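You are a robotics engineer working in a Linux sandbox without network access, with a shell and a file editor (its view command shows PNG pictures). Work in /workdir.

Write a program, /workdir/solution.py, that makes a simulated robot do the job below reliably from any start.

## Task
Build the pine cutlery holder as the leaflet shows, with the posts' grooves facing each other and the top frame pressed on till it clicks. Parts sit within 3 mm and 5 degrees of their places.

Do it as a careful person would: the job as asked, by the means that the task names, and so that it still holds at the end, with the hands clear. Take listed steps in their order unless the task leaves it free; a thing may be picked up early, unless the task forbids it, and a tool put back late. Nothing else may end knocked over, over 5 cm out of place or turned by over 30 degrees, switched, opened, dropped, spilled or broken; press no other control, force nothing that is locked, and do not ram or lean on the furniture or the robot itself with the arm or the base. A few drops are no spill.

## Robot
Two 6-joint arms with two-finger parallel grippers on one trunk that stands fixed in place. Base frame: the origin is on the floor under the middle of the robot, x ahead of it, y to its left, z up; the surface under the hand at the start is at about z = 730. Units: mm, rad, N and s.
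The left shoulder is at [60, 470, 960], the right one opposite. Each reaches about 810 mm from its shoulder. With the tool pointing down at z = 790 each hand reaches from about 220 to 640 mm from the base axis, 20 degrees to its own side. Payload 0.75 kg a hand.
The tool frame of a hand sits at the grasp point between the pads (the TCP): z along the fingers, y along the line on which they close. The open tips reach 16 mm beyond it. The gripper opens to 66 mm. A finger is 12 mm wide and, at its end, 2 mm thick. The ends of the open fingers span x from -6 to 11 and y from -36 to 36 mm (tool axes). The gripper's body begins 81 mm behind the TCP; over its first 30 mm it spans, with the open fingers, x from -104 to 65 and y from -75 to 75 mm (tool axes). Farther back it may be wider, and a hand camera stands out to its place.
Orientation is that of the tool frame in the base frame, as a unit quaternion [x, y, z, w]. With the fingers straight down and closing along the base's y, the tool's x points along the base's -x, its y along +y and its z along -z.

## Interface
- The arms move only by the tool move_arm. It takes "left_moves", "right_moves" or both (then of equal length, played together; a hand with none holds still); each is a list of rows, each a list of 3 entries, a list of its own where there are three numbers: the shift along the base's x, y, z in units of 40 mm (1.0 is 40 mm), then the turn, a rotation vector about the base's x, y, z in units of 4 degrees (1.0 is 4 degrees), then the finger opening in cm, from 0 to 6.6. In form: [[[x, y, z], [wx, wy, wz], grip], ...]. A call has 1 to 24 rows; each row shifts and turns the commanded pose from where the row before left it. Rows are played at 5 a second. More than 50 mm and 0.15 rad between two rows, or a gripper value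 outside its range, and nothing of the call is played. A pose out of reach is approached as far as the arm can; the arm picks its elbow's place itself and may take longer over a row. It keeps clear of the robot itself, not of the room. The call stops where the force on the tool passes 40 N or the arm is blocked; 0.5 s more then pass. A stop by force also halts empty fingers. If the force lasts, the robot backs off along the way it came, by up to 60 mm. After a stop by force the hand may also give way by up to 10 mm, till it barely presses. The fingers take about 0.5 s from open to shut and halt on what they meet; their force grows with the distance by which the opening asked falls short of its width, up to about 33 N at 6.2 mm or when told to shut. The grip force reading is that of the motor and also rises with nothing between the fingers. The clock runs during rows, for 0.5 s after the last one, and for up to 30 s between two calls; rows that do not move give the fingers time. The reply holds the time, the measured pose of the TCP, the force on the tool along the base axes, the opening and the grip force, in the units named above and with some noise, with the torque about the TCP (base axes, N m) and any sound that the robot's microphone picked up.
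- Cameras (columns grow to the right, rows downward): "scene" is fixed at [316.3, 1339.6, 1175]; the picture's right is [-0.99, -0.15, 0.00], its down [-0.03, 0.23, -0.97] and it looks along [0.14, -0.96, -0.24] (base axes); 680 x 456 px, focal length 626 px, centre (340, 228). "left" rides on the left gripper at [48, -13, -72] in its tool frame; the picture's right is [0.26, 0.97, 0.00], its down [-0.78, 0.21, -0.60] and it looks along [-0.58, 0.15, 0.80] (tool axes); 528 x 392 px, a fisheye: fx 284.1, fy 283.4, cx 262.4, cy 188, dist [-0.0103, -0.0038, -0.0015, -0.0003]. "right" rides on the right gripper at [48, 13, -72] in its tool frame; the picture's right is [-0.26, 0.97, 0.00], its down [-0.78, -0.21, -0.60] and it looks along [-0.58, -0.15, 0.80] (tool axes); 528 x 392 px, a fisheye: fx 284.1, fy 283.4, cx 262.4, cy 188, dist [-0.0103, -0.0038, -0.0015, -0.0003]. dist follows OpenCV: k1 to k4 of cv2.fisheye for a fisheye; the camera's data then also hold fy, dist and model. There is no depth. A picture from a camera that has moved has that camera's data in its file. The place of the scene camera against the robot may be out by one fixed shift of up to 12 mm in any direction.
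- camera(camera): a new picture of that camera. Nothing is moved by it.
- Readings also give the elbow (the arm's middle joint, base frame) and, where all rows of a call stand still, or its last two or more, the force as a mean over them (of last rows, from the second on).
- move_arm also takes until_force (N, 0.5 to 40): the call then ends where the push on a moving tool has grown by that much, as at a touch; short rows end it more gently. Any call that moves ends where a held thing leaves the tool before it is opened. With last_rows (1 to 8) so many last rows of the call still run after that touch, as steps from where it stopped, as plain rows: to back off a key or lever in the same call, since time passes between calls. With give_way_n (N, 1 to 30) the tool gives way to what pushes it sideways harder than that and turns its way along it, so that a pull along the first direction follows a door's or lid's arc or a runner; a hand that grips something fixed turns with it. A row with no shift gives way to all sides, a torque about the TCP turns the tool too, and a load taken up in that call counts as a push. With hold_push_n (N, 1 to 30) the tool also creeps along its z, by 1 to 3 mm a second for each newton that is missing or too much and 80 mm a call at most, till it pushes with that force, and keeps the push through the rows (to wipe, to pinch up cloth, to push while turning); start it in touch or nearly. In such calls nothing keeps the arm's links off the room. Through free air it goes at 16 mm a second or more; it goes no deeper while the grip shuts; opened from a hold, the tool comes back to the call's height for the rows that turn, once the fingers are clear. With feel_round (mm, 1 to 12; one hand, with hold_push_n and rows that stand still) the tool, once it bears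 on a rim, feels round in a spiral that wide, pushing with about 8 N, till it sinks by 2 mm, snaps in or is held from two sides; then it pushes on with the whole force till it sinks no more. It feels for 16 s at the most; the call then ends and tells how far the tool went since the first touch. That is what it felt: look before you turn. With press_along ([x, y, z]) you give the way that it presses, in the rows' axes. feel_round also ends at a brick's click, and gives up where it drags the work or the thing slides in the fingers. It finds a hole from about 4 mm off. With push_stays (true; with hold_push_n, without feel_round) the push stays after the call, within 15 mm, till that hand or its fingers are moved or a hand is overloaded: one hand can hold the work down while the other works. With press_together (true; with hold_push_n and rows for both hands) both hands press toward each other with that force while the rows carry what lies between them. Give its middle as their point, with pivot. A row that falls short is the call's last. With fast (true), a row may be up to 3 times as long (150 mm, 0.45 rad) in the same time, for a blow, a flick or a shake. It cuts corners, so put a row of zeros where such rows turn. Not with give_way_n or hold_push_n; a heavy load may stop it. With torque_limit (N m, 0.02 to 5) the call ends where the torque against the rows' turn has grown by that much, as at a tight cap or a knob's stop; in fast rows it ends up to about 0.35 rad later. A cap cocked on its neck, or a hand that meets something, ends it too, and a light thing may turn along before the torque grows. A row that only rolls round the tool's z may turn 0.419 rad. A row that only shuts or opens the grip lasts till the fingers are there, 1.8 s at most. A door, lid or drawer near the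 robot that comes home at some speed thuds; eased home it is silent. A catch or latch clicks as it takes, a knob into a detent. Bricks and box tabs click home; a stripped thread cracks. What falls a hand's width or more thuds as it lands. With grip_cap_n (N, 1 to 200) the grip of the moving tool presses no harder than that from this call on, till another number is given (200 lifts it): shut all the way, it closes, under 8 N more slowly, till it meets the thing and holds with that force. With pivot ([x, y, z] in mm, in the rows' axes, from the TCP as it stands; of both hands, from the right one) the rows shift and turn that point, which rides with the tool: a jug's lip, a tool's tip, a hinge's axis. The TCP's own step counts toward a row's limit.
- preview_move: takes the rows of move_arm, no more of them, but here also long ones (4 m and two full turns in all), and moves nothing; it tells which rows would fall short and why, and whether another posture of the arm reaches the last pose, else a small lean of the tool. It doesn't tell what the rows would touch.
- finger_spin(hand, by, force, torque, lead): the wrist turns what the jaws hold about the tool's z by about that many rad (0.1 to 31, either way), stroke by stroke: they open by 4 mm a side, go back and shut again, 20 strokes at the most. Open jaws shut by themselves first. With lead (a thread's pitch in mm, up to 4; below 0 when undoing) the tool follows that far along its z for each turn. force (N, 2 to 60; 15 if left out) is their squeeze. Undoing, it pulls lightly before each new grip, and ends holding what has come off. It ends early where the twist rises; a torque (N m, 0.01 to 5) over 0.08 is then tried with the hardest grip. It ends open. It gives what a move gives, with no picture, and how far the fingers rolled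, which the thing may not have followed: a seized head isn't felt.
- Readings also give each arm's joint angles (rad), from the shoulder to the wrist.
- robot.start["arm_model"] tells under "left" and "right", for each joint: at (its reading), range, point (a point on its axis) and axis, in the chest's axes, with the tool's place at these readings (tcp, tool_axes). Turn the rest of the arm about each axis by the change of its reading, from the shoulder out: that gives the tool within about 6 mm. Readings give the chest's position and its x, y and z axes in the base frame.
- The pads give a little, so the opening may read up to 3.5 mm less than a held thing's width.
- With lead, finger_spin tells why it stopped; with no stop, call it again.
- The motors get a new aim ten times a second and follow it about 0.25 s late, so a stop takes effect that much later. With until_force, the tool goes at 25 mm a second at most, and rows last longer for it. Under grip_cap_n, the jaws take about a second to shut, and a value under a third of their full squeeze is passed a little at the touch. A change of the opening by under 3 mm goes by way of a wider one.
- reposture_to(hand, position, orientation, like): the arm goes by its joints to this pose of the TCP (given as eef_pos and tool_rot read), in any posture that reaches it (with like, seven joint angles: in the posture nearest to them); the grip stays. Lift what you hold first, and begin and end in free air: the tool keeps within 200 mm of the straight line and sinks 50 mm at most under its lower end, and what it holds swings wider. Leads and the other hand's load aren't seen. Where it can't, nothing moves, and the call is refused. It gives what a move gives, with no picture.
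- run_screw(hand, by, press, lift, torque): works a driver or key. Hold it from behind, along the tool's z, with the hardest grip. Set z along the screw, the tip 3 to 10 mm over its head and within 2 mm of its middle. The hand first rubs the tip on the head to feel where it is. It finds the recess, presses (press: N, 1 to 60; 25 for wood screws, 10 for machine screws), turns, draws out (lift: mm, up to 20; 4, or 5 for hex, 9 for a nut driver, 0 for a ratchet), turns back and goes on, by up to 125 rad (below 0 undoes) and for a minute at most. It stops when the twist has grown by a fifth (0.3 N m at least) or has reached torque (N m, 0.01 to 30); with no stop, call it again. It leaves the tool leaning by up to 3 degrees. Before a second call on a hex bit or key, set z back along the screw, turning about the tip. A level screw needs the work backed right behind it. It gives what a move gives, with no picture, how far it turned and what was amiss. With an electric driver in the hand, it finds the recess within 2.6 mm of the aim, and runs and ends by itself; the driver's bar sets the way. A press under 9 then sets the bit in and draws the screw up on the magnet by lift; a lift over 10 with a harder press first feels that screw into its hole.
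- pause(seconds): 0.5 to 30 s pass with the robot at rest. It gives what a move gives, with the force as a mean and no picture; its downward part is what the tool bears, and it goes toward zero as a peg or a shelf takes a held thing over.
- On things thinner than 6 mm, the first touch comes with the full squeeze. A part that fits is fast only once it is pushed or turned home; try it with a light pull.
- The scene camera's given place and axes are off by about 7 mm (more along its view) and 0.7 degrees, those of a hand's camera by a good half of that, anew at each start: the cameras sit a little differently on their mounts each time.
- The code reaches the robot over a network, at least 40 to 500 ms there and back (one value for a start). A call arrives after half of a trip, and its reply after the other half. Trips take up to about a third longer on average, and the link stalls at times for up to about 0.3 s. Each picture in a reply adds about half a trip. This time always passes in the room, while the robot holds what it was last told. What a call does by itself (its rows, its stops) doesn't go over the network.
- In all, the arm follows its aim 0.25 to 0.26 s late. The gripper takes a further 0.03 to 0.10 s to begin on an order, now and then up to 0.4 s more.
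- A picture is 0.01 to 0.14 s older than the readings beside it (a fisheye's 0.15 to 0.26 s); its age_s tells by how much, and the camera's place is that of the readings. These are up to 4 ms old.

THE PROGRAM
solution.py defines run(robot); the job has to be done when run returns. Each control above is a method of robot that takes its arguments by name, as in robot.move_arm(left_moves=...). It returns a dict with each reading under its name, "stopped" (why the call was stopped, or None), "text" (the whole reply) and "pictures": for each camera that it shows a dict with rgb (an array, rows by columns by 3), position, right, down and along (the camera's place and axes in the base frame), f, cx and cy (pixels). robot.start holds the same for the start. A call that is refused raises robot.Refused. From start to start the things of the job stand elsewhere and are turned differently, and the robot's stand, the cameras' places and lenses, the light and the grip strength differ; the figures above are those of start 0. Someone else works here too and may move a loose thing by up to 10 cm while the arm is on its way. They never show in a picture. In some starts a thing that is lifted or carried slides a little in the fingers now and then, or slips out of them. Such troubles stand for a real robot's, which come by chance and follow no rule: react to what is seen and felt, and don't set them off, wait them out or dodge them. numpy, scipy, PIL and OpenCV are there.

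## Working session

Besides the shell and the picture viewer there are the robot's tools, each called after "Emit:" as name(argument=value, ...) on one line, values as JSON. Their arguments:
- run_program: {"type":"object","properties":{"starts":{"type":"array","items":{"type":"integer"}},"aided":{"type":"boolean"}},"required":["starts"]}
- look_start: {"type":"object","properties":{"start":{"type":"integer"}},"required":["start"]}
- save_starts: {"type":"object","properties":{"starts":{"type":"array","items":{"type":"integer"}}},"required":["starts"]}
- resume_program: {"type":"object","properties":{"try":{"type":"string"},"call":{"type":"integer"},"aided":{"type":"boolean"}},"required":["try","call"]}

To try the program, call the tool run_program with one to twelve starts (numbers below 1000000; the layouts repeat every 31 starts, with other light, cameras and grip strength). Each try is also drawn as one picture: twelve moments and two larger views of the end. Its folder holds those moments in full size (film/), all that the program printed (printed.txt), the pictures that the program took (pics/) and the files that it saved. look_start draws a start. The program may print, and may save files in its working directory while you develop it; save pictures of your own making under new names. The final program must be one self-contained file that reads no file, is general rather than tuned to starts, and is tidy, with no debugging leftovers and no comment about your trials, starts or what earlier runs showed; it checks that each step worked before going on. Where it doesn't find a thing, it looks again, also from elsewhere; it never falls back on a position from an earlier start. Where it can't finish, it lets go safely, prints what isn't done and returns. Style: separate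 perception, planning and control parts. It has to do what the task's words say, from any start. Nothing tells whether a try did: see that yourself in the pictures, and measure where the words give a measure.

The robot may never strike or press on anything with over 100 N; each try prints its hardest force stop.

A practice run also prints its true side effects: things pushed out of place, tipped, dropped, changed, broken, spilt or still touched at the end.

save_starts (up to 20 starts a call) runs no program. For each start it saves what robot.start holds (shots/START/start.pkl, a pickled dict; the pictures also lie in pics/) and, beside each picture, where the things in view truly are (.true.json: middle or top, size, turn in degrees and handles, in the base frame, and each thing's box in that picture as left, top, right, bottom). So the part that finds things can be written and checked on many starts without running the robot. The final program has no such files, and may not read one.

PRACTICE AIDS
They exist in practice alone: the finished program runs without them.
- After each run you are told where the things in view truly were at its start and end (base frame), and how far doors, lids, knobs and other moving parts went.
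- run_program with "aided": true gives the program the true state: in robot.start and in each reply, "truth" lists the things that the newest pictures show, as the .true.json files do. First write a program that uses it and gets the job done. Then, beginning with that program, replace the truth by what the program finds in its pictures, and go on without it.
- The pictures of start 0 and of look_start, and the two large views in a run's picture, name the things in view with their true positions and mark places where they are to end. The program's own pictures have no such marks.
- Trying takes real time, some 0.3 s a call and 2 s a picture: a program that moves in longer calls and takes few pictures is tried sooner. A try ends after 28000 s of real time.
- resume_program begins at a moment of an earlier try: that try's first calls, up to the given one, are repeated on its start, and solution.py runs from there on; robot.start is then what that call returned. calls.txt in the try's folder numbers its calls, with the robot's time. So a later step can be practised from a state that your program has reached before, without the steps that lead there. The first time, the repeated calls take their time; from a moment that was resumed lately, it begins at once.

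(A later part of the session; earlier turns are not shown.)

```bash
cd /workdir/dev; cat src/d_planning.py
```

```text
# ======================================================================================
# Planning
# ======================================================================================

JOINT_LOW, JOINT_HIGH = np.array([-2.9, -1.7, .57, -2.9, .45, -2.9]), np.array([2.9, 1.19, 2.9, 2.9, 2.1, 2.9])
EASY_REACH, HOPELESS = 585.0, 12.0
DAB_LIFT = 26.0                                     # how far the command goes up between two tries at a fit
TRAVEL_Z = TABLE_Z + POST_FOOT + DOWEL_TOP + 25     # whatever travels stays above this height
FINGER_ROOM = 11.0                                  # between an open finger and the part that it takes


def reaches(side, tools):
    joints = joints_for(side, tools)
    return ((joints > JOINT_LOW) & (joints < JOINT_HIGH)).all(-1)


def strain(wrist):
    """The cost of having the wrist that far from the shoulder."""
    distance = np.linalg.norm(wrist, axis=-1)
    return (np.maximum(0, distance - 560) / 40) ** 2 + np.maximum(0, distance - 586) / 3


def capped(cost):
    """A cost that grows ever more slowly, up to that of what cannot be done."""
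    return HOPELESS - HOPELESS / (1 + cost / HOPELESS)


def lifted(side, tool, height):
    """The tool raised, and drawn in towards the shoulder where the arm would not reach otherwise."""
    wrist = wrist_of(side, raised(tool, height))
    limit, out = max(EASY_REACH, np.linalg.norm(wrist_of(side, tool))), np.linalg.norm(wrist[:2])
    excess = max(0, out - np.sqrt(limit ** 2 - wrist[2] ** 2))
    return pose((*(-wrist[:2] * excess / out), height)) @ tool


def view_of(side, target, swing, distance, hang):
    """A pose from which the hand's camera sees a point in the part of its picture that the fingers leave free."""
    ahead = carry(camera_mount(side), distance * np.array([0, -.24, .97]))
    heading = bearing(side, target) + swing - SIGN[side] * 15 * DEG
    tools = [hand_pose(target, heading, lean * DEG) @ pose(-ahead) for lean in range(0, 36, 5)]
    tools = [lifted(side, tool, max(0, TRAVEL_Z + hang - tool[2, 3])) for tool in tools]
    return min(tools, key=lambda tool: strain(wrist_of(side, tool)))


class Grasps:
    """The ways to hold a shape: the tool's poses in its frame, the widths between the pads, and costs.

    Each is given by the point at which the tool's axis meets the shape's top, the headings, how deep
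    the fingertips go, and the width. All come with every lean that the part allows. A grasp costs
    more if the hand's camera has neither of the part's lower corners in view.
    """

    def __init__(self, ways, most_lean, lift_out, corner=0.0):
        options = [(hand_pose(point, heading * DEG, lean * DEG) @ pose((-2, 0, depth - 16)), width,
                    (lean / 25) ** 2 * (1 if lean > 0 else 1.5) + extra)
                   for point, headings, depth, width, extra in ways for heading in headings
                   for lean in range(-30, most_lean + 1, 5)]
        self.tools, self.widths, self.costs = (np.array(column) for column in zip(*options))
        self.lift_out = lift_out
        if corner:
            rays = np.array([carry(invert(tool), np.outer((-1, 1), corner * X)) for tool in self.tools]) - camera_mount('left')[:3, 3]
            angles = np.sort(np.arctan2(-rays[..., 0], rays[..., 2]), axis=1) / DEG
            self.costs += np.minimum(np.maximum(0, np.abs(angles - 12) - 6) / 6 + (0, .4), 1).min(1)


GRASPS = {POST: Grasps([((0, 0, 86), (0, 90, 180, 270), 16, 18, 0)], 45, 20, 3),
          WIDE_PANEL: Grasps([((x, 0, PANEL_HEIGHT), (0, 180), 26, 6, abs(x) / 200) for x in (-37, -27, 27, 37)], 30, 25, 57.5),
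          NARROW_PANEL: Grasps([((x, 0, PANEL_HEIGHT), (0, 180), 26, 6, abs(x) / 200) for x in (-11, 0, 11)], 30, 25, 32.5),
          FRAME: Grasps([((0, 0, 28), (90, 270), 21, 12, 0), ((0, 0, 28), (0, 180), 13, 54, .5)], 30, 12)}


def opening_for(width):
    return min(66.0, width + 2 * FINGER_ROOM)


def gaps_to(tools, opening, cloud):
    """How near the gripper comes to each point of a cloud in any of the poses."""
    local = (cloud - tools[:, None, :3, 3]) @ tools[:, :3, :3]
    near = (np.abs(local - (-25, 0, -105)) < (115, 90, 135)).all(2)
    gaps = np.full(near.shape, np.inf)
    gaps[near] = np.min([(local[near] @ faces[:, :3].T + faces[:, 3]).max(1) for faces in gripper_faces(opening)[0]], axis=0)
    return gaps.min(0)


class Transfer:
    """One way to take a part to a place: by which arm, with which grasp, into which slot."""

    def __init__(self, side, part, place, slot, index, cost):
        self.side, self.part, self.place, self.slot, self.cost = side, part, place, slot, cost
        self.grasp, self.width = GRASPS[part.shape].tools[index], GRASPS[part.shape].widths[index]
        self.blockers = None


class Push:
    """A push with the shut fingertips against a side of the base, and how the base should go under it."""

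    GYRATION, TIP_RADIUS, TIP_HEIGHT, RUN_UP = 70.0, 8.0, 11.0, 12.0

    def __init__(self, normal, depth, offset, length):
        self.normal = normal
        self.point = -depth * normal + offset * np.cross(Z, normal)
        lever = np.cross(self.point, normal)[2] / self.GYRATION
        travel = length / (1 + lever ** 2) / 4
        half = upright(0, 0, 0, travel * lever / self.GYRATION / 2)
        self.motion = np.array([np.linalg.matrix_power(half @ pose(travel * normal) @ half, k) for k in range(5)])

    def track(self, base):
        """Where the fingers' axis passes the height of the base's top, from the run-up to the end."""
        centre = self.point - self.TIP_RADIUS * self.normal + BASE_THICKNESS * Z
        return np.r_[[carry(base, centre - self.RUN_UP * self.normal)], carry(base @ self.motion, centre[None])[:, 0]]

    def tools(self, base, heading, lean):
        tips = 16 - (BASE_THICKNESS - self.TIP_HEIGHT - 5 * np.sin(abs(lean))) / np.cos(lean)
        return np.array([hand_pose(point, heading, lean) @ pose((-3, 0, -tips)) for point in self.track(base)])


PUSHES = [Push(sign * normal, depth, offset, length)
          for normal, depth, offsets in ((X, 80, (-42, -20, 0, 20, 42)), (Y, 55, (-66, -42, -20, 0, 20, 42, 66)))
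          for sign in (-1, 1) for offset in offsets for length in (15, 30, 55, 90)]
BASE_RIM = np.array([(x, y, 0) for x in np.linspace(-80, 80, 9) for y in np.linspace(-55, 55, 7) if abs(x) == 80 or abs(y) == 55])
BOARD_CORNERS = np.array([(145 * i, 135 * j, 0) for i, j in CORNERS])


class Planner:
    """Chooses transfers and pushes for the kit as it stands.

    The strip of table that the boards and the base cover at first is the room to work in: in front of
    it the table may end, and behind it other things stand.
    """

    def __init__(self, kit):
        self.kit, self.scene = kit, kit.scene
        covered = np.concatenate([carry(self.scene.pose(board), BOARD_CORNERS) for board in kit.boards]
                                 + [carry(self.scene.pose(kit.base), BASE_RIM)])
        self.front, self.back = covered[:, 0].min(), covered[:, 0].max()
        self.dead_ends = []

    # ---- keeping clear

    def obstacles(self, places=()):
        """A cloud of points on all that stands on the table or is to fill the places, and each point's owner."""
        things = [(body, carry(self.scene.pose(body), body.shape.skin)) for body in self.scene.bodies() if body.parent not in SIDES]
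        things += [(place, carry(self.scene.pose(self.kit.base) @ place.slots[0], place.shape.skin)) for place in places]
        return np.concatenate([cloud for _, cloud in things]), np.repeat([owner for owner, _ in things], [len(cloud) for _, cloud in things])

    def in_room(self, tools, opening):
        x, _, z = carry(tools, gripper_faces(opening)[1]).reshape(-1, 3).T
        height = z - TABLE_Z
        return height.min() > 2 and (x - self.back < np.where(height < 90, 45, 75 + .5 * height)).all()

    def blockers(self, side, tools, opening, obstacles, margin=5.0):
        """What is in the gripper's way in these poses and as it rises from the first and the last; None is the room."""
        tools = np.array(list(tools) + [lifted(side, tools[end], height) for end in {0, len(tools) - 1} for height in (20, 45, 75)])
        cloud, owners = obstacles
        return set(owners[gaps_to(tools, opening, cloud) < margin]) | (set() if self.in_room(tools, opening) else {None})

    # ---- transfers

    def pick_costs(self, side, part):
        grasps = GRASPS[part.shape]
        tools = self.scene.pose(part) @ grasps.tools
        clear = raised(tools, grasps.lift_out)
        return np.where(reaches(side, tools) & reaches(side, clear), grasps.costs + strain(wrist_of(side, clear)), np.inf)

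    def transfers(self, part, place):
        """All that the arms can reach, cheapest first."""
        options = []
        for side, slot in itertools.product(SIDES, place.slots):
            tools = self.scene.pose(self.kit.base) @ slot @ GRASPS[part.shape].tools
            high = raised(tools, place.hover)
            twist = np.abs(joints_for(side, high)[:, 5]) + np.abs(joints_for(side, self.scene.pose(part) @ GRASPS[part.shape].tools)[:, 5])
            costs = self.pick_costs(side, part) + strain(wrist_of(side, high)) + .02 * twist ** 2
            options += [Transfer(side, part, place, slot, index, costs[index])
                        for index in np.flatnonzero(reaches(side, tools) & reaches(side, raised(high, DAB_LIFT - 10)) & np.isfinite(costs))]
        return sorted(options, key=lambda transfer: transfer.cost)

    def is_free(self, transfer, obstacles, absent):
        if transfer.blockers is None:
            side, opening = transfer.side, opening_for(transfer.width)
            ends = self.scene.pose(transfer.part), self.scene.pose(self.kit.base) @ transfer.slot
            transfer.blockers = set().union(*(self.blockers(side, [end @ transfer.grasp], opening, obstacles) for end in ends))
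        return transfer.blockers <= absent

    def plan_transfer(self):
        """The first of the cheapest sequence of transfers for the leaflet's present step, or None."""
        places = self.kit.steps_left()[0]
        parts, obstacles = self.kit.spare(places[0].shape), self.obstacles(places)
        options = {pair: self.transfers(*pair) for pair in itertools.product(parts, places)}

        @functools.cache
        def finish(taken, empty):
            outcomes = [(HOPELESS * len(empty) * (1 + .1 * len(empty)), None)]
            for part, place in [(part, place) for part, place in options if part not in taken and place in empty]:
                absent = taken | empty | {part}
                transfer = next((option for option in options[part, place] if self.is_free(option, obstacles, absent)), None)
                if transfer:
                    far = np.linalg.norm(carry(self.scene.pose(self.kit.base), transfer.slot[:3, 3]) - SHOULDER[transfer.side])
                    cost = capped(transfer.cost) * (1 + .1 * len(empty)) - 3e-4 * far * len(empty)
                    outcomes.append((cost + finish(taken | {part}, empty - {place})[0], transfer))
            return min(outcomes, key=lambda outcome: outcome[0])

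        return finish(frozenset(), frozenset(places))[1]

    # ---- bringing the base within reach

    def awkwardness(self, bases, rest):
        """For each pose of the base, about what the next transfer would cost, and a share of those after it."""
        total = np.zeros(len(bases))
        for number, places in enumerate(self.kit.steps_left()):
            parts = self.kit.spare(places[0].shape)
            costs = np.full((len(parts), len(places), len(bases)), np.inf)
            for side in SIDES if parts else ():
                picks = np.array([self.pick_costs(side, part) for part in parts])
                useful = picks.min(0) < min(picks.min(1).max() + 3, HOPELESS)
                for k, slot in [(k, slot) for k, place in enumerate(places) for slot in place.slots if useful.any()]:
                    tools = raised(slot, places[k].hover) @ GRASPS[places[k].shape].tools[useful]
                    wrists = carry(bases, tools[:, :3, 3] - HAND * tools[:, :3, 2]) - SHOULDER[side]
                    backward = ((tools[:, :3, 0] @ bases[:, :2, :3].transpose(0, 2, 1)) * wrists[..., :2]).sum(2) > 350
                    costs[:, k] = np.minimum(costs[:, k], (picks[:, None, useful] + strain(wrists) + 9 * backward).min(2))
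            orders = np.array(list(itertools.permutations(range(len(parts)), len(places))))
            if len(orders):
                chosen = capped(costs)[orders, np.arange(len(places))]
                total += (.12 * chosen.sum(1) if number else rest * chosen.sum(1) + (1 - rest) * chosen.min(1)).min(0)
        for count, dead_end in self.dead_ends:
            if count == len(self.kit.filled):
                total += HOPELESS * (np.linalg.norm(carry(bases, BASE_RIM) - carry(dead_end, BASE_RIM), axis=2).max(1) < 25)
        return total

    def shun(self):
        """Notes that the next part cannot be fitted with the base where it is."""
        self.dead_ends.append((len(self.kit.filled), self.scene.pose(self.kit.base)))

    def crowding(self, bases):
        """The cost of the base coming near a board or the ends of the room."""
        rims = carry(bases, BASE_RIM)
        gaps = [(np.abs(carry(invert(self.scene.pose(board)), rims)[..., :2]) - BOARD_CORNERS[2, :2]).max(2).min(1) - 7
                for board in self.kit.boards] + [rims[..., 0].min(1) - self.front, self.back - rims[..., 0].max(1)]
        return .01 * (np.minimum(gaps, 0) ** 2).sum(0)

    def slides(self, count=200, effort=1.0):
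        """The ways along which the base could slide to better poses, and what each would gain."""
        base = self.scene.pose(self.kit.base)
        steps = np.array(list(itertools.product(range(-180, 181, 12), range(-96, 97, 8), range(-168, 169, 12))), float)

        def moved(steps):
            bases = np.tile(base, steps.shape[:-1] + (1, 1))
            bases[..., :3, :3] = about_z(steps[..., 2] * DEG) @ base[:3, :3]
            bases[..., :2, 3] += steps[..., :2]
            return bases

        steps = steps[self.crowding(moved(steps)) < 1]
        gains = (self.awkwardness(base[None], .5) - self.awkwardness(moved(steps), .5) - self.crowding(moved(steps))
                 - effort - np.abs(steps) @ (.001, .001, .004))
        best = np.argsort(-gains)[:(gains > 0).sum()]
        best = best[np.unique((len(best) * np.linspace(0, 1, count, endpoint=False) ** 3).astype(int))] if len(best) else best
        shares = np.linspace(0, 1, 9)[:, None]
        bulges = np.array(list(itertools.product((0, 18, 36), (0, -18, 18, -36, 36), [0])))[:, None] * np.sin(np.pi * shares) ** .5
        ways = moved(steps[best, None, None] * shares + bulges)
        squeezes = self.crowding(ways.reshape(-1, 4, 4)).reshape(ways.shape[:3]).max(2) - self.crowding(base[None])
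        squeezes = 2 * np.maximum(squeezes, 0) + .003 * np.abs(bulges).sum(2).max(1)
        return ways[np.arange(len(best)), squeezes.argmin(1)], gains[best] - squeezes.min(1)

    def plan_slide(self):
        """A fitted part to slide the base by, as a transfer to its own place, and the base's way; or None."""
        ways, gains = self.slides()
        ways, gains, options = ways[gains > 0], gains[gains > 0], []
        cloud, owners = obstacles = self.obstacles()
        aside = np.isin(owners, self.scene.family(self.kit.base), invert=True)
        for side, (place, part) in itertools.product(SIDES, self.kit.filled.items() if len(ways) else ()):
            picks = self.pick_costs(side, part) + .5 * (part.shape is POST)
            for index in np.flatnonzero(picks < 6):
                handle = Transfer(side, part, place, self.kit.slots[part], index, picks[index])
                tools = ways @ handle.slot @ handle.grasp
                steady = np.abs(np.diff(joints_for(side, tools), axis=1)).max((1, 2)) < 1
                merits = (gains - .15 * (handle.cost + strain(wrist_of(side, tools)).max(1))) * steady * reaches(side, raised(tools, 20)).all(1)
                options += [(merits[k], handle, ways[k]) for k in np.argsort(-merits)[:3] if merits[k] > 0]
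        for _, handle, way in sorted(options, key=lambda option: -option[0]):
            if self.is_free(handle, obstacles, {handle.part}) and not self.blockers(
                    handle.side, way @ handle.slot @ handle.grasp, opening_for(handle.width), (cloud[aside], owners[aside]), 10):
                return handle, way
        return None

    def push_by(self, push, obstacles):
        """The arm and the tool's poses for a push, or None if no arm can make it."""
        base, options = self.scene.pose(self.kit.base), []
        for side, swing, lean in itertools.product(SIDES, range(-150, 151, 30), range(-30, 41, 10)):
            tools = push.tools(base, bearing(side, base[:3, 3]) + swing * DEG, lean * DEG)
            if reaches(side, tools).all():
                options.append(((lean / 25) ** 2 + (swing / 120) ** 2 + strain(wrist_of(side, tools)).max(), side, tools))
        others = tuple(column[obstacles[1] != self.kit.base] for column in obstacles)
        return next(((side, tools) for _, side, tools in sorted(options, key=lambda option: option[0])
                     if not self.blockers(side, tools, 0.0, others, margin=10)), None)

    def plan_push(self, depth=4, beam=50, effort=.4):
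        """The first push of the best short series, with its arm and poses; None if the base is best left alone."""
        motions = np.array([push.motion[1:] for push in PUSHES])
        points = np.array([push.point for push in PUSHES])
        bases, spent, firsts = self.scene.pose(self.kit.base)[None], np.zeros(1), None
        stay, merits = (self.awkwardness(bases, .1) + self.crowding(bases))[0], np.full(len(PUSHES), np.inf)
        for _ in range(depth):
            paths = (bases[:, None, None] @ motions).reshape(-1, 4, 4, 4)
            far = np.min([np.linalg.norm((carry(bases, points) - SHOULDER[side])[..., :2], axis=2) for side in SIDES], axis=0)
            spent = (spent[:, None] + effort + (np.maximum(0, far - 640) / 30) ** 2).ravel() \
                + self.crowding(paths.reshape(-1, 4, 4)).reshape(-1, 4).max(1)
            bases, firsts = paths[:, -1], np.arange(len(PUSHES)) if firsts is None else np.repeat(firsts, len(PUSHES))
            order = np.argsort(spent)
            cells = np.round(np.c_[bases[:, :2, 3] / 8, bases[:, :2, 0] * 10][order])
            keep = order[np.unique(cells, axis=0, return_index=True)[1]]
            keep = keep[spent[keep] < stay]
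            if not len(keep):
                break
            totals = spent[keep] + self.awkwardness(bases[keep], .1)
            np.minimum.at(merits, firsts[keep], totals)
            keep = keep[np.argsort(totals)[:beam]]
            bases, spent, firsts = bases[keep], spent[keep], firsts[keep]
        obstacles = self.obstacles()
        for index in np.argsort(merits)[:(merits < stay - effort).sum()]:
            way = self.push_by(PUSHES[index], obstacles)
            if way:
                return PUSHES[index], *way
        return None


class Aim:
    """Where to try a fit next, given that the pictures may be a little off and which tries were blocked."""

    def __init__(self, place):
        self.place, random = place, np.random.default_rng(1)
        scale = np.where(np.arange(600) < 450, 1, 2.6)[:, None]
        self.guesses = random.normal(size=(600, 3)) * (*(.5 * place.play), .25 / max(np.abs(place.mates).max(), 30)) * scale
        self.weights, self.blocked, self.point = np.ones(len(self.guesses)), 0, np.zeros(3)

    def worst(self, misses):
        """How far the worst mate is off as a share of its play, for misses in x, y and yaw."""
        mates = self.place.mates[:, 1::-1] * (-1, 1)
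        return np.abs((misses[..., None, :2] + misses[..., None, 2:] * mates) / self.place.play).max((-1, -2))

    def chance(self, misses, blur):
        return 1 / (1 + np.exp(np.clip((self.worst(misses) - 1) / blur, -30, 30)))

    def blocked_at(self, miss):
        self.blocked += 1
        self.weights *= 1 - .7 * self.chance(miss - self.guesses, .2)
        tries = np.r_[np.zeros((1, 3)), self.guesses[::3]]
        self.point = tries[(self.chance(tries[:, None] - self.guesses, .4) @ self.weights).argmax()]
```

```bash
cd /workdir/dev; sed -n 1,300p src/c_perception.py
```

```text
# ======================================================================================
# Perception
# ======================================================================================


def read_joints(reply, side):
    return joints_for(side, pose(reply[side + '_eef_pos'], Rotation.from_quat(reply[side + '_tool_rot']).as_matrix()))


class Picture:
    """One picture of a hand's camera, with the arms' readings at that moment."""

    def __init__(self, data, reply, side, white=None):
        self.side, self.rgb = side, data['rgb']
        self.focal, self.centre = np.array([data['f'], data['fy']]), np.array([data['cx'], data['cy']])
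        self.distortion = data['dist']
        self.joints = {s: read_joints(reply, s) for s in SIDES}
        self.opening = {s: reply[s + '_grip_width'] for s in SIDES}
        self.smooth = cv2.GaussianBlur(self.rgb.astype(np.float32), (0, 0), .6)
        self.white = self.table_colour() if white is None else white
        self.open = self.clear = np.ones(self.rgb.shape[:2], bool)
        self.cues = {}

    def chroma(self):
        light = np.log(cv2.GaussianBlur(self.smooth, (0, 0), .8) + 4)
        return np.dstack([light[..., 0] - light[..., 1], light[..., 1] - light[..., 2]])

    def table_colour(self):
        """The chroma of the bright yellowish table top, against which the camera's colour cast is taken out."""
        chroma, green = self.chroma(), self.smooth[..., 1]
        yellowish = chroma[..., 1] > .18
        return np.median(chroma[yellowish & (green >= np.percentile(green[yellowish], 50))], axis=0) \
            if yellowish.mean() > .05 else None

    def project(self, points):
        """Pixels of points in the camera's frame."""
        off_axis = np.hypot(points[..., 0], points[..., 1]) + 1e-9
        angle = np.arctan2(off_axis, points[..., 2])
        square, k = np.minimum(angle * angle, 2), self.distortion
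        radius = angle * (1 + square * (k[0] + square * (k[1] + square * (k[2] + square * k[3]))))
        return points[..., :2] * (radius / off_axis)[..., None] * self.focal + self.centre

    def cells(self, pixels):
        height, width = self.clear.shape
        return np.clip(pixels[..., 1] + .5, 0, height - 1).astype(int), np.clip(pixels[..., 0] + .5, 0, width - 1).astype(int)

    def beside(self, pieces):
        """The pixels that are clear of the picture's rim and of these convex pieces (in the camera's frame)."""
        covered = np.zeros(self.clear.shape, np.uint8)
        for piece in pieces:
            points = between_corners(piece, 7)
            points = points[points[:, 2] > .2 * np.linalg.norm(points, axis=1)]
            if len(points) > 2:
                cv2.fillConvexPoly(covered, cv2.convexHull(self.project(points).round().astype(np.int32)), 1)
        covered[[0, -1]] = covered[:, [0, -1]] = 1
        rows, columns = np.indices(covered.shape)
        covered[np.hypot(columns - self.centre[0], rows - self.centre[1]) > 290] = 1
        return cv2.dilate(covered, np.ones((7, 7))) == 0

    def cue_maps(self, blur):
        """Per pixel: how strongly and which way an edge runs (2 maps), and how like each material it is (-1 to 1)."""
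        if 0 not in self.cues:
            light = np.log(self.smooth + 12)
            gx, gy = cv2.Sobel(light, -1, 1, 0) / 8, cv2.Sobel(light, -1, 0, 1) / 8
            energy = (gx * gx + gy * gy).sum(2) + .035 ** 2
            chroma = self.chroma() - (self.white if self.white is not None else (.07, .32))
            yellow = chroma[..., 1]
            red = chroma[..., 0] - .24 * yellow
            ramp = lambda value, width: np.clip(value / width, -1, 1)
            pine = np.minimum.reduce([ramp(red - .018, .015), ramp(.1 - red, .03), ramp(yellow + .08, .05)])
            grey = np.minimum(ramp(-.05 - red, .025), ramp(-.18 - yellow, .06))
            maps = [(gy * gy - gx * gx).sum(2) / energy, -2 * (gx * gy).sum(2) / energy,
                    pine, ramp(red - .1, .03), grey]
            self.cues[0] = np.dstack(maps).astype(np.float32)
        if blur not in self.cues:
            self.cues[blur] = cv2.GaussianBlur(self.cues[0] * self.clear[..., None], (0, 0), blur, borderType=cv2.BORDER_CONSTANT)
            self.cues[blur][..., :2] *= np.sqrt(blur)
        return self.cues[blur]

    def likeness(self, marks, frames, blur):
        """How well the picture bears out the marks, for each of the frames that carry them into the camera's."""
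        points, directions, spots, materials = marks
        maps, frames = self.cue_maps(blur), frames.astype(np.float32)
        pixels = self.project(carry(frames, points))
        run = self.project(carry(frames, points + directions)) - pixels
        u, v, edge = run[..., 0], run[..., 1], maps[self.cells(pixels)]
        length = np.hypot(u, v) + 1e-6
        along = (edge[..., 0] * (u * u - v * v) + edge[..., 1] * 2 * u * v) / length
        return along.sum(1) / length.sum(1) + .5 * maps[self.cells(self.project(carry(frames, spots))) + (1 + materials,)].mean(1)

    def find_edges(self, points, directions, runs, reach, strong=12):
        """For each run of points (in the camera's frame), how far across it the picture's edge lies.

        Returns each run's first index, its middle, the pixels that it moves across itself for each mm
        along the camera's axes, the edge's offset in pixels, and how plain that edge is (0 to 1).
        """
        pixels = self.project(points)
        along = self.project(points + .1 * directions) - pixels
        length = np.linalg.norm(along, axis=1)
        along /= length[:, None] + 1e-9
        across = along[:, ::-1] * (-1, 1)
        gains = np.stack([((self.project(points + .05 * axis) - pixels) * across).sum(1) / .05 for axis in np.eye(3)], 1)
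        stations = np.arange(-reach - 1.5, reach + 1.6, .5)
        profile = 0
        for shift in (-.7, .7):
            grid = (pixels + shift * along)[:, None] + stations[:, None] * across[:, None]
            profile += cv2.remap(self.smooth, grid.astype(np.float32), None, cv2.INTER_CUBIC, borderMode=cv2.BORDER_REPLICATE) / 2
        first = np.flatnonzero(np.r_[True, np.diff(runs) != 0])
        count = np.diff(np.r_[first, len(runs)])
        mean = lambda values: (np.add.reduceat(values, first).T / count).T
        profile = np.maximum(mean(profile), 1)
        slope = np.linalg.norm(profile[:, 2:] - profile[:, :-2], axis=2)
        stations = stations[2:-2]
        peaks = (slope[:, 1:-1] >= slope[:, 2:]) & (slope[:, 1:-1] > slope[:, :-2])
        merit = peaks * np.minimum(slope[:, 1:-1], strong) * np.exp(-.5 * (stations / (.6 * reach)) ** 2)
        best, rows = merit.argmax(1), np.arange(len(first))
        before, top, after = (slope[rows, best + k] for k in range(3))
        shifts = stations[best] + .25 * (before - after) / np.minimum(before - 2 * top + after, -1e-6)
        plain = (merit.max(1) > 0) * np.clip((top - 2) / 6, 0, 1) * np.minimum(mean(length) * count * 4, 1)
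        return first, mean(points), mean(gains), shifts, plain


class Body:
    """Something with a pose: in the room (no parent), on another body, or on a hand (parent 'left' or 'right').

    A body that is held by its parent stays near a home pose; its play is the covariance about that.
    """

    def __init__(self, name, shape, slot):
        self.name, self.shape, self.slot = name, shape, slice(slot, slot + 6)
        self.parent, self.local, self.known = None, np.eye(4), False
        self.home = self.play = None

    def root(self):
        return self.parent.root() if isinstance(self.parent, Body) else self


def spread(shift, height, tilt, yaw):
    """Standard deviations of a pose in its own frame, from mm and degrees."""
    return np.array([shift, shift, height, tilt * DEG, tilt * DEG, yaw * DEG])


SLIP = np.array([.1, .02, .14, .07 * DEG, .2 * DEG, .04 * DEG])     # how a part moves between the pads, in their frame
SLIDING = np.array([1, 0, 1, 0, 1, 0])                              # which of those motions last; the pads undo the others


class Scene:
    """Where everything is, kept by a Kalman filter that is fed with the edges in the hands' pictures.

    Besides the bodies' poses it keeps what the arms' readings miss: an offset for each joint, which
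    drifts as the arm moves, and the way each camera sits on its hand.
    """

    def __init__(self, joints):
        self.joints, self.joints_seen = dict(joints), dict(joints)
        self.offsets = {side: np.zeros(6) for side in SIDES}
        self.offset_slot = {side: slice(6 * k, 6 * k + 6) for k, side in enumerate(SIDES)}
        self.covariance = np.diag(np.tile([.01, .012, .015, .04, .04, .05], 2) ** 2)
        self.nodes, self.random = [], np.random.default_rng(0)
        self.cameras = {side: self.add(side + ' camera', None) for side in SIDES}
        for side, camera in self.cameras.items():
            self.put(camera, side, camera_mount(side), spread(3, 4.5, .35, .45))

    # ---- bookkeeping

    def add(self, name, shape):
        self.nodes.append(Body(name, shape, len(self.covariance)))
        self.covariance = np.pad(self.covariance, (0, 6))
        self.loosen(self.nodes[-1], np.ones(6))
        return self.nodes[-1]

    def put(self, body, parent, local, deviations, tied=False):
        body.parent, body.local, body.known = parent, local, True
        body.home, body.play = (local, np.diag(np.square(deviations))) if tied else (None, None)
        self.covariance[body.slot] = self.covariance[:, body.slot] = 0
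        self.loosen(body, deviations)

    def loosen(self, body, deviations):
        self.covariance[body.slot, body.slot] += np.diag(np.square(deviations) + 1e-10)

    def grip(self, body, side, grasp):
        """Takes a body to be in a hand by about this grasp, centred and squared by the pads."""
        self.put(body, side, self.slid(invert(grasp), invert(self.pose(side)) @ self.pose(body)), np.zeros(6), tied=True)
        body.play = self.slip(body, (.5, .3, .5, .3 * DEG, .8 * DEG, .3 * DEG))
        self.covariance[body.slot, body.slot] += body.play

    @staticmethod
    def slid(local, towards):
        """A held body's pose after sliding between the pads as near as it can to another."""
        return PADS @ nudge(offset(PADS, towards @ invert(local) @ PADS) * SLIDING) @ invert(PADS) @ local

    @staticmethod
    def slip(body, deviations):
        """The covariance of a held body's pose for deviations in the pads' frame."""
        motion = twists_of(invert(body.local) @ PADS) * deviations
        return motion @ motion.T

    def let_move(self, body, amount):
        """Allows for a body having slid between the pads; or on the table, with the readings being farther off too."""
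        if body.parent in SIDES:
            self.covariance[body.slot, body.slot] += self.slip(body, np.minimum(amount, (99, 10, 99, 10, 99, 10)) * SLIP)
        else:
            self.loosen(body, amount * spread(.3, 0, 0, .22))

    def let_swing(self, body, pivot, angle):
        """Allows for a body having turned on the table about a point of its own."""
        motion = twists_of(pose(pivot))[:, 5] * angle
        self.covariance[body.slot, body.slot] += np.outer(motion, motion)

    def rattle(self, share=.25):
        """Forgets a share of what is known of held bodies' poses beyond that they are near their homes."""
        kept = np.sqrt(1 - share)
        for body in [body for body in self.nodes if body.home is not None]:
            body.local = blend(body.home, body.local, kept)
            self.covariance[body.slot] *= kept
            self.covariance[:, body.slot] *= kept
            self.covariance[body.slot, body.slot] += share * body.play

    def let_drift(self, side, amount):
        """Allows for an arm's offsets having changed as on a way of so many rad."""
        slot = self.offset_slot[side]
        self.covariance[slot, slot] += np.diag(np.square([.001, .002, .002, .003, .003, .003]) * amount)

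    def forget(self, body):
        body.known = False

    def bodies(self):
        return [body for body in self.nodes if body.shape and body.known and body.root().known]

    def family(self, head):
        return [body for body in self.bodies() if body is head or body.parent is head]

    def save(self):
        return dict(self.offsets), [(node.parent, node.local, node.known) for node in self.nodes], self.covariance.copy()

    def restore(self, saved, step=None):
        """Goes back to saved poses, or to those moved by a step of the filter's state."""
        step = np.zeros(len(self.covariance)) if step is None else step
        self.offsets = {side: saved[0][side] + step[self.offset_slot[side]] for side in SIDES}
        for node, (parent, local, known) in zip(self.nodes, saved[1]):
            node.parent, node.local, node.known = parent, local @ nudge(step[node.slot]), known
        self.covariance = saved[2].copy()

    def pose(self, node, joints=None):
        """The true pose of a body or of a hand's tool."""
        if node is None:
            return np.eye(4)
        if node in SIDES:
            return tool_at(node, (joints or self.joints)[node] + self.offsets[node])
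        return self.pose(node.parent, joints) @ node.local

    def twists(self, node, joints):
        """How each entry of the filter's state moves a body or a tool."""
        if isinstance(node, Body):
            result = self.twists(node.parent, joints)
            result[:, node.slot] = twists_of(self.pose(node, joints))
            return result
        result = np.zeros((6, len(self.covariance)))
        if node:
            _, axes, points = arm_chain(node, joints[node] + self.offsets[node])
            result[:, self.offset_slot[node]] = np.c_[np.cross(points, axes), axes].T
        return result

    def sighting(self, picture, body):
        """A body's pose in a picture's camera frame, and how the filter's state moves it there."""
        camera = self.cameras[picture.side]
        to_camera = invert(self.pose(camera, picture.joints))
        motion = twists_of(to_camera) @ (self.twists(body, picture.joints) - self.twists(camera, picture.joints))
        return to_camera @ self.pose(body, picture.joints), motion

    # ---- what a picture should show

    def take_in(self, picture):
        """Allows for what may have changed since the last picture, and masks the grippers."""
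        self.rattle()
        for side in SIDES:
            self.let_drift(side, np.linalg.norm(picture.joints[side] - self.joints_seen[side]) + .02)
        self.joints_seen = dict(picture.joints)
        self.mask(picture)

    def mask(self, picture):
        """Marks which pixels are clear of the other hand (open), and of the camera's own fingers too (clear)."""
        side, other = picture.side, OTHER[picture.side]
        to_camera = invert(self.pose(self.cameras[side], picture.joints))
        own, others = ([carry(to_camera @ self.pose(hand, picture.joints), piece) for piece in pieces] for hand, pieces in (
            (side, gripper_pieces(picture.opening[side])[0]), (other, sum(gripper_pieces(picture.opening[other]), []))))
        picture.open = picture.beside(others)
        picture.clear, picture.cues = picture.open & picture.beside(own), {}

    def in_sight(self, picture, body, points):
        """The indices of those points on a body that the picture should show."""
        camera = self.cameras[picture.side]
        eye = self.pose(camera, picture.joints)
        points = carry(self.pose(body, picture.joints), points)
        seen = carry(invert(eye), points)
        cells = picture.cells(picture.project(seen))
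        index = np.flatnonzero(picture.open[cells])
        index = index[picture.clear[cells][index] | ~fingers_hide(camera.local[:3, 3], carry(camera.local, seen[index]), picture.opening[picture.side])]
        for other in self.bodies():
            if len(index):
```

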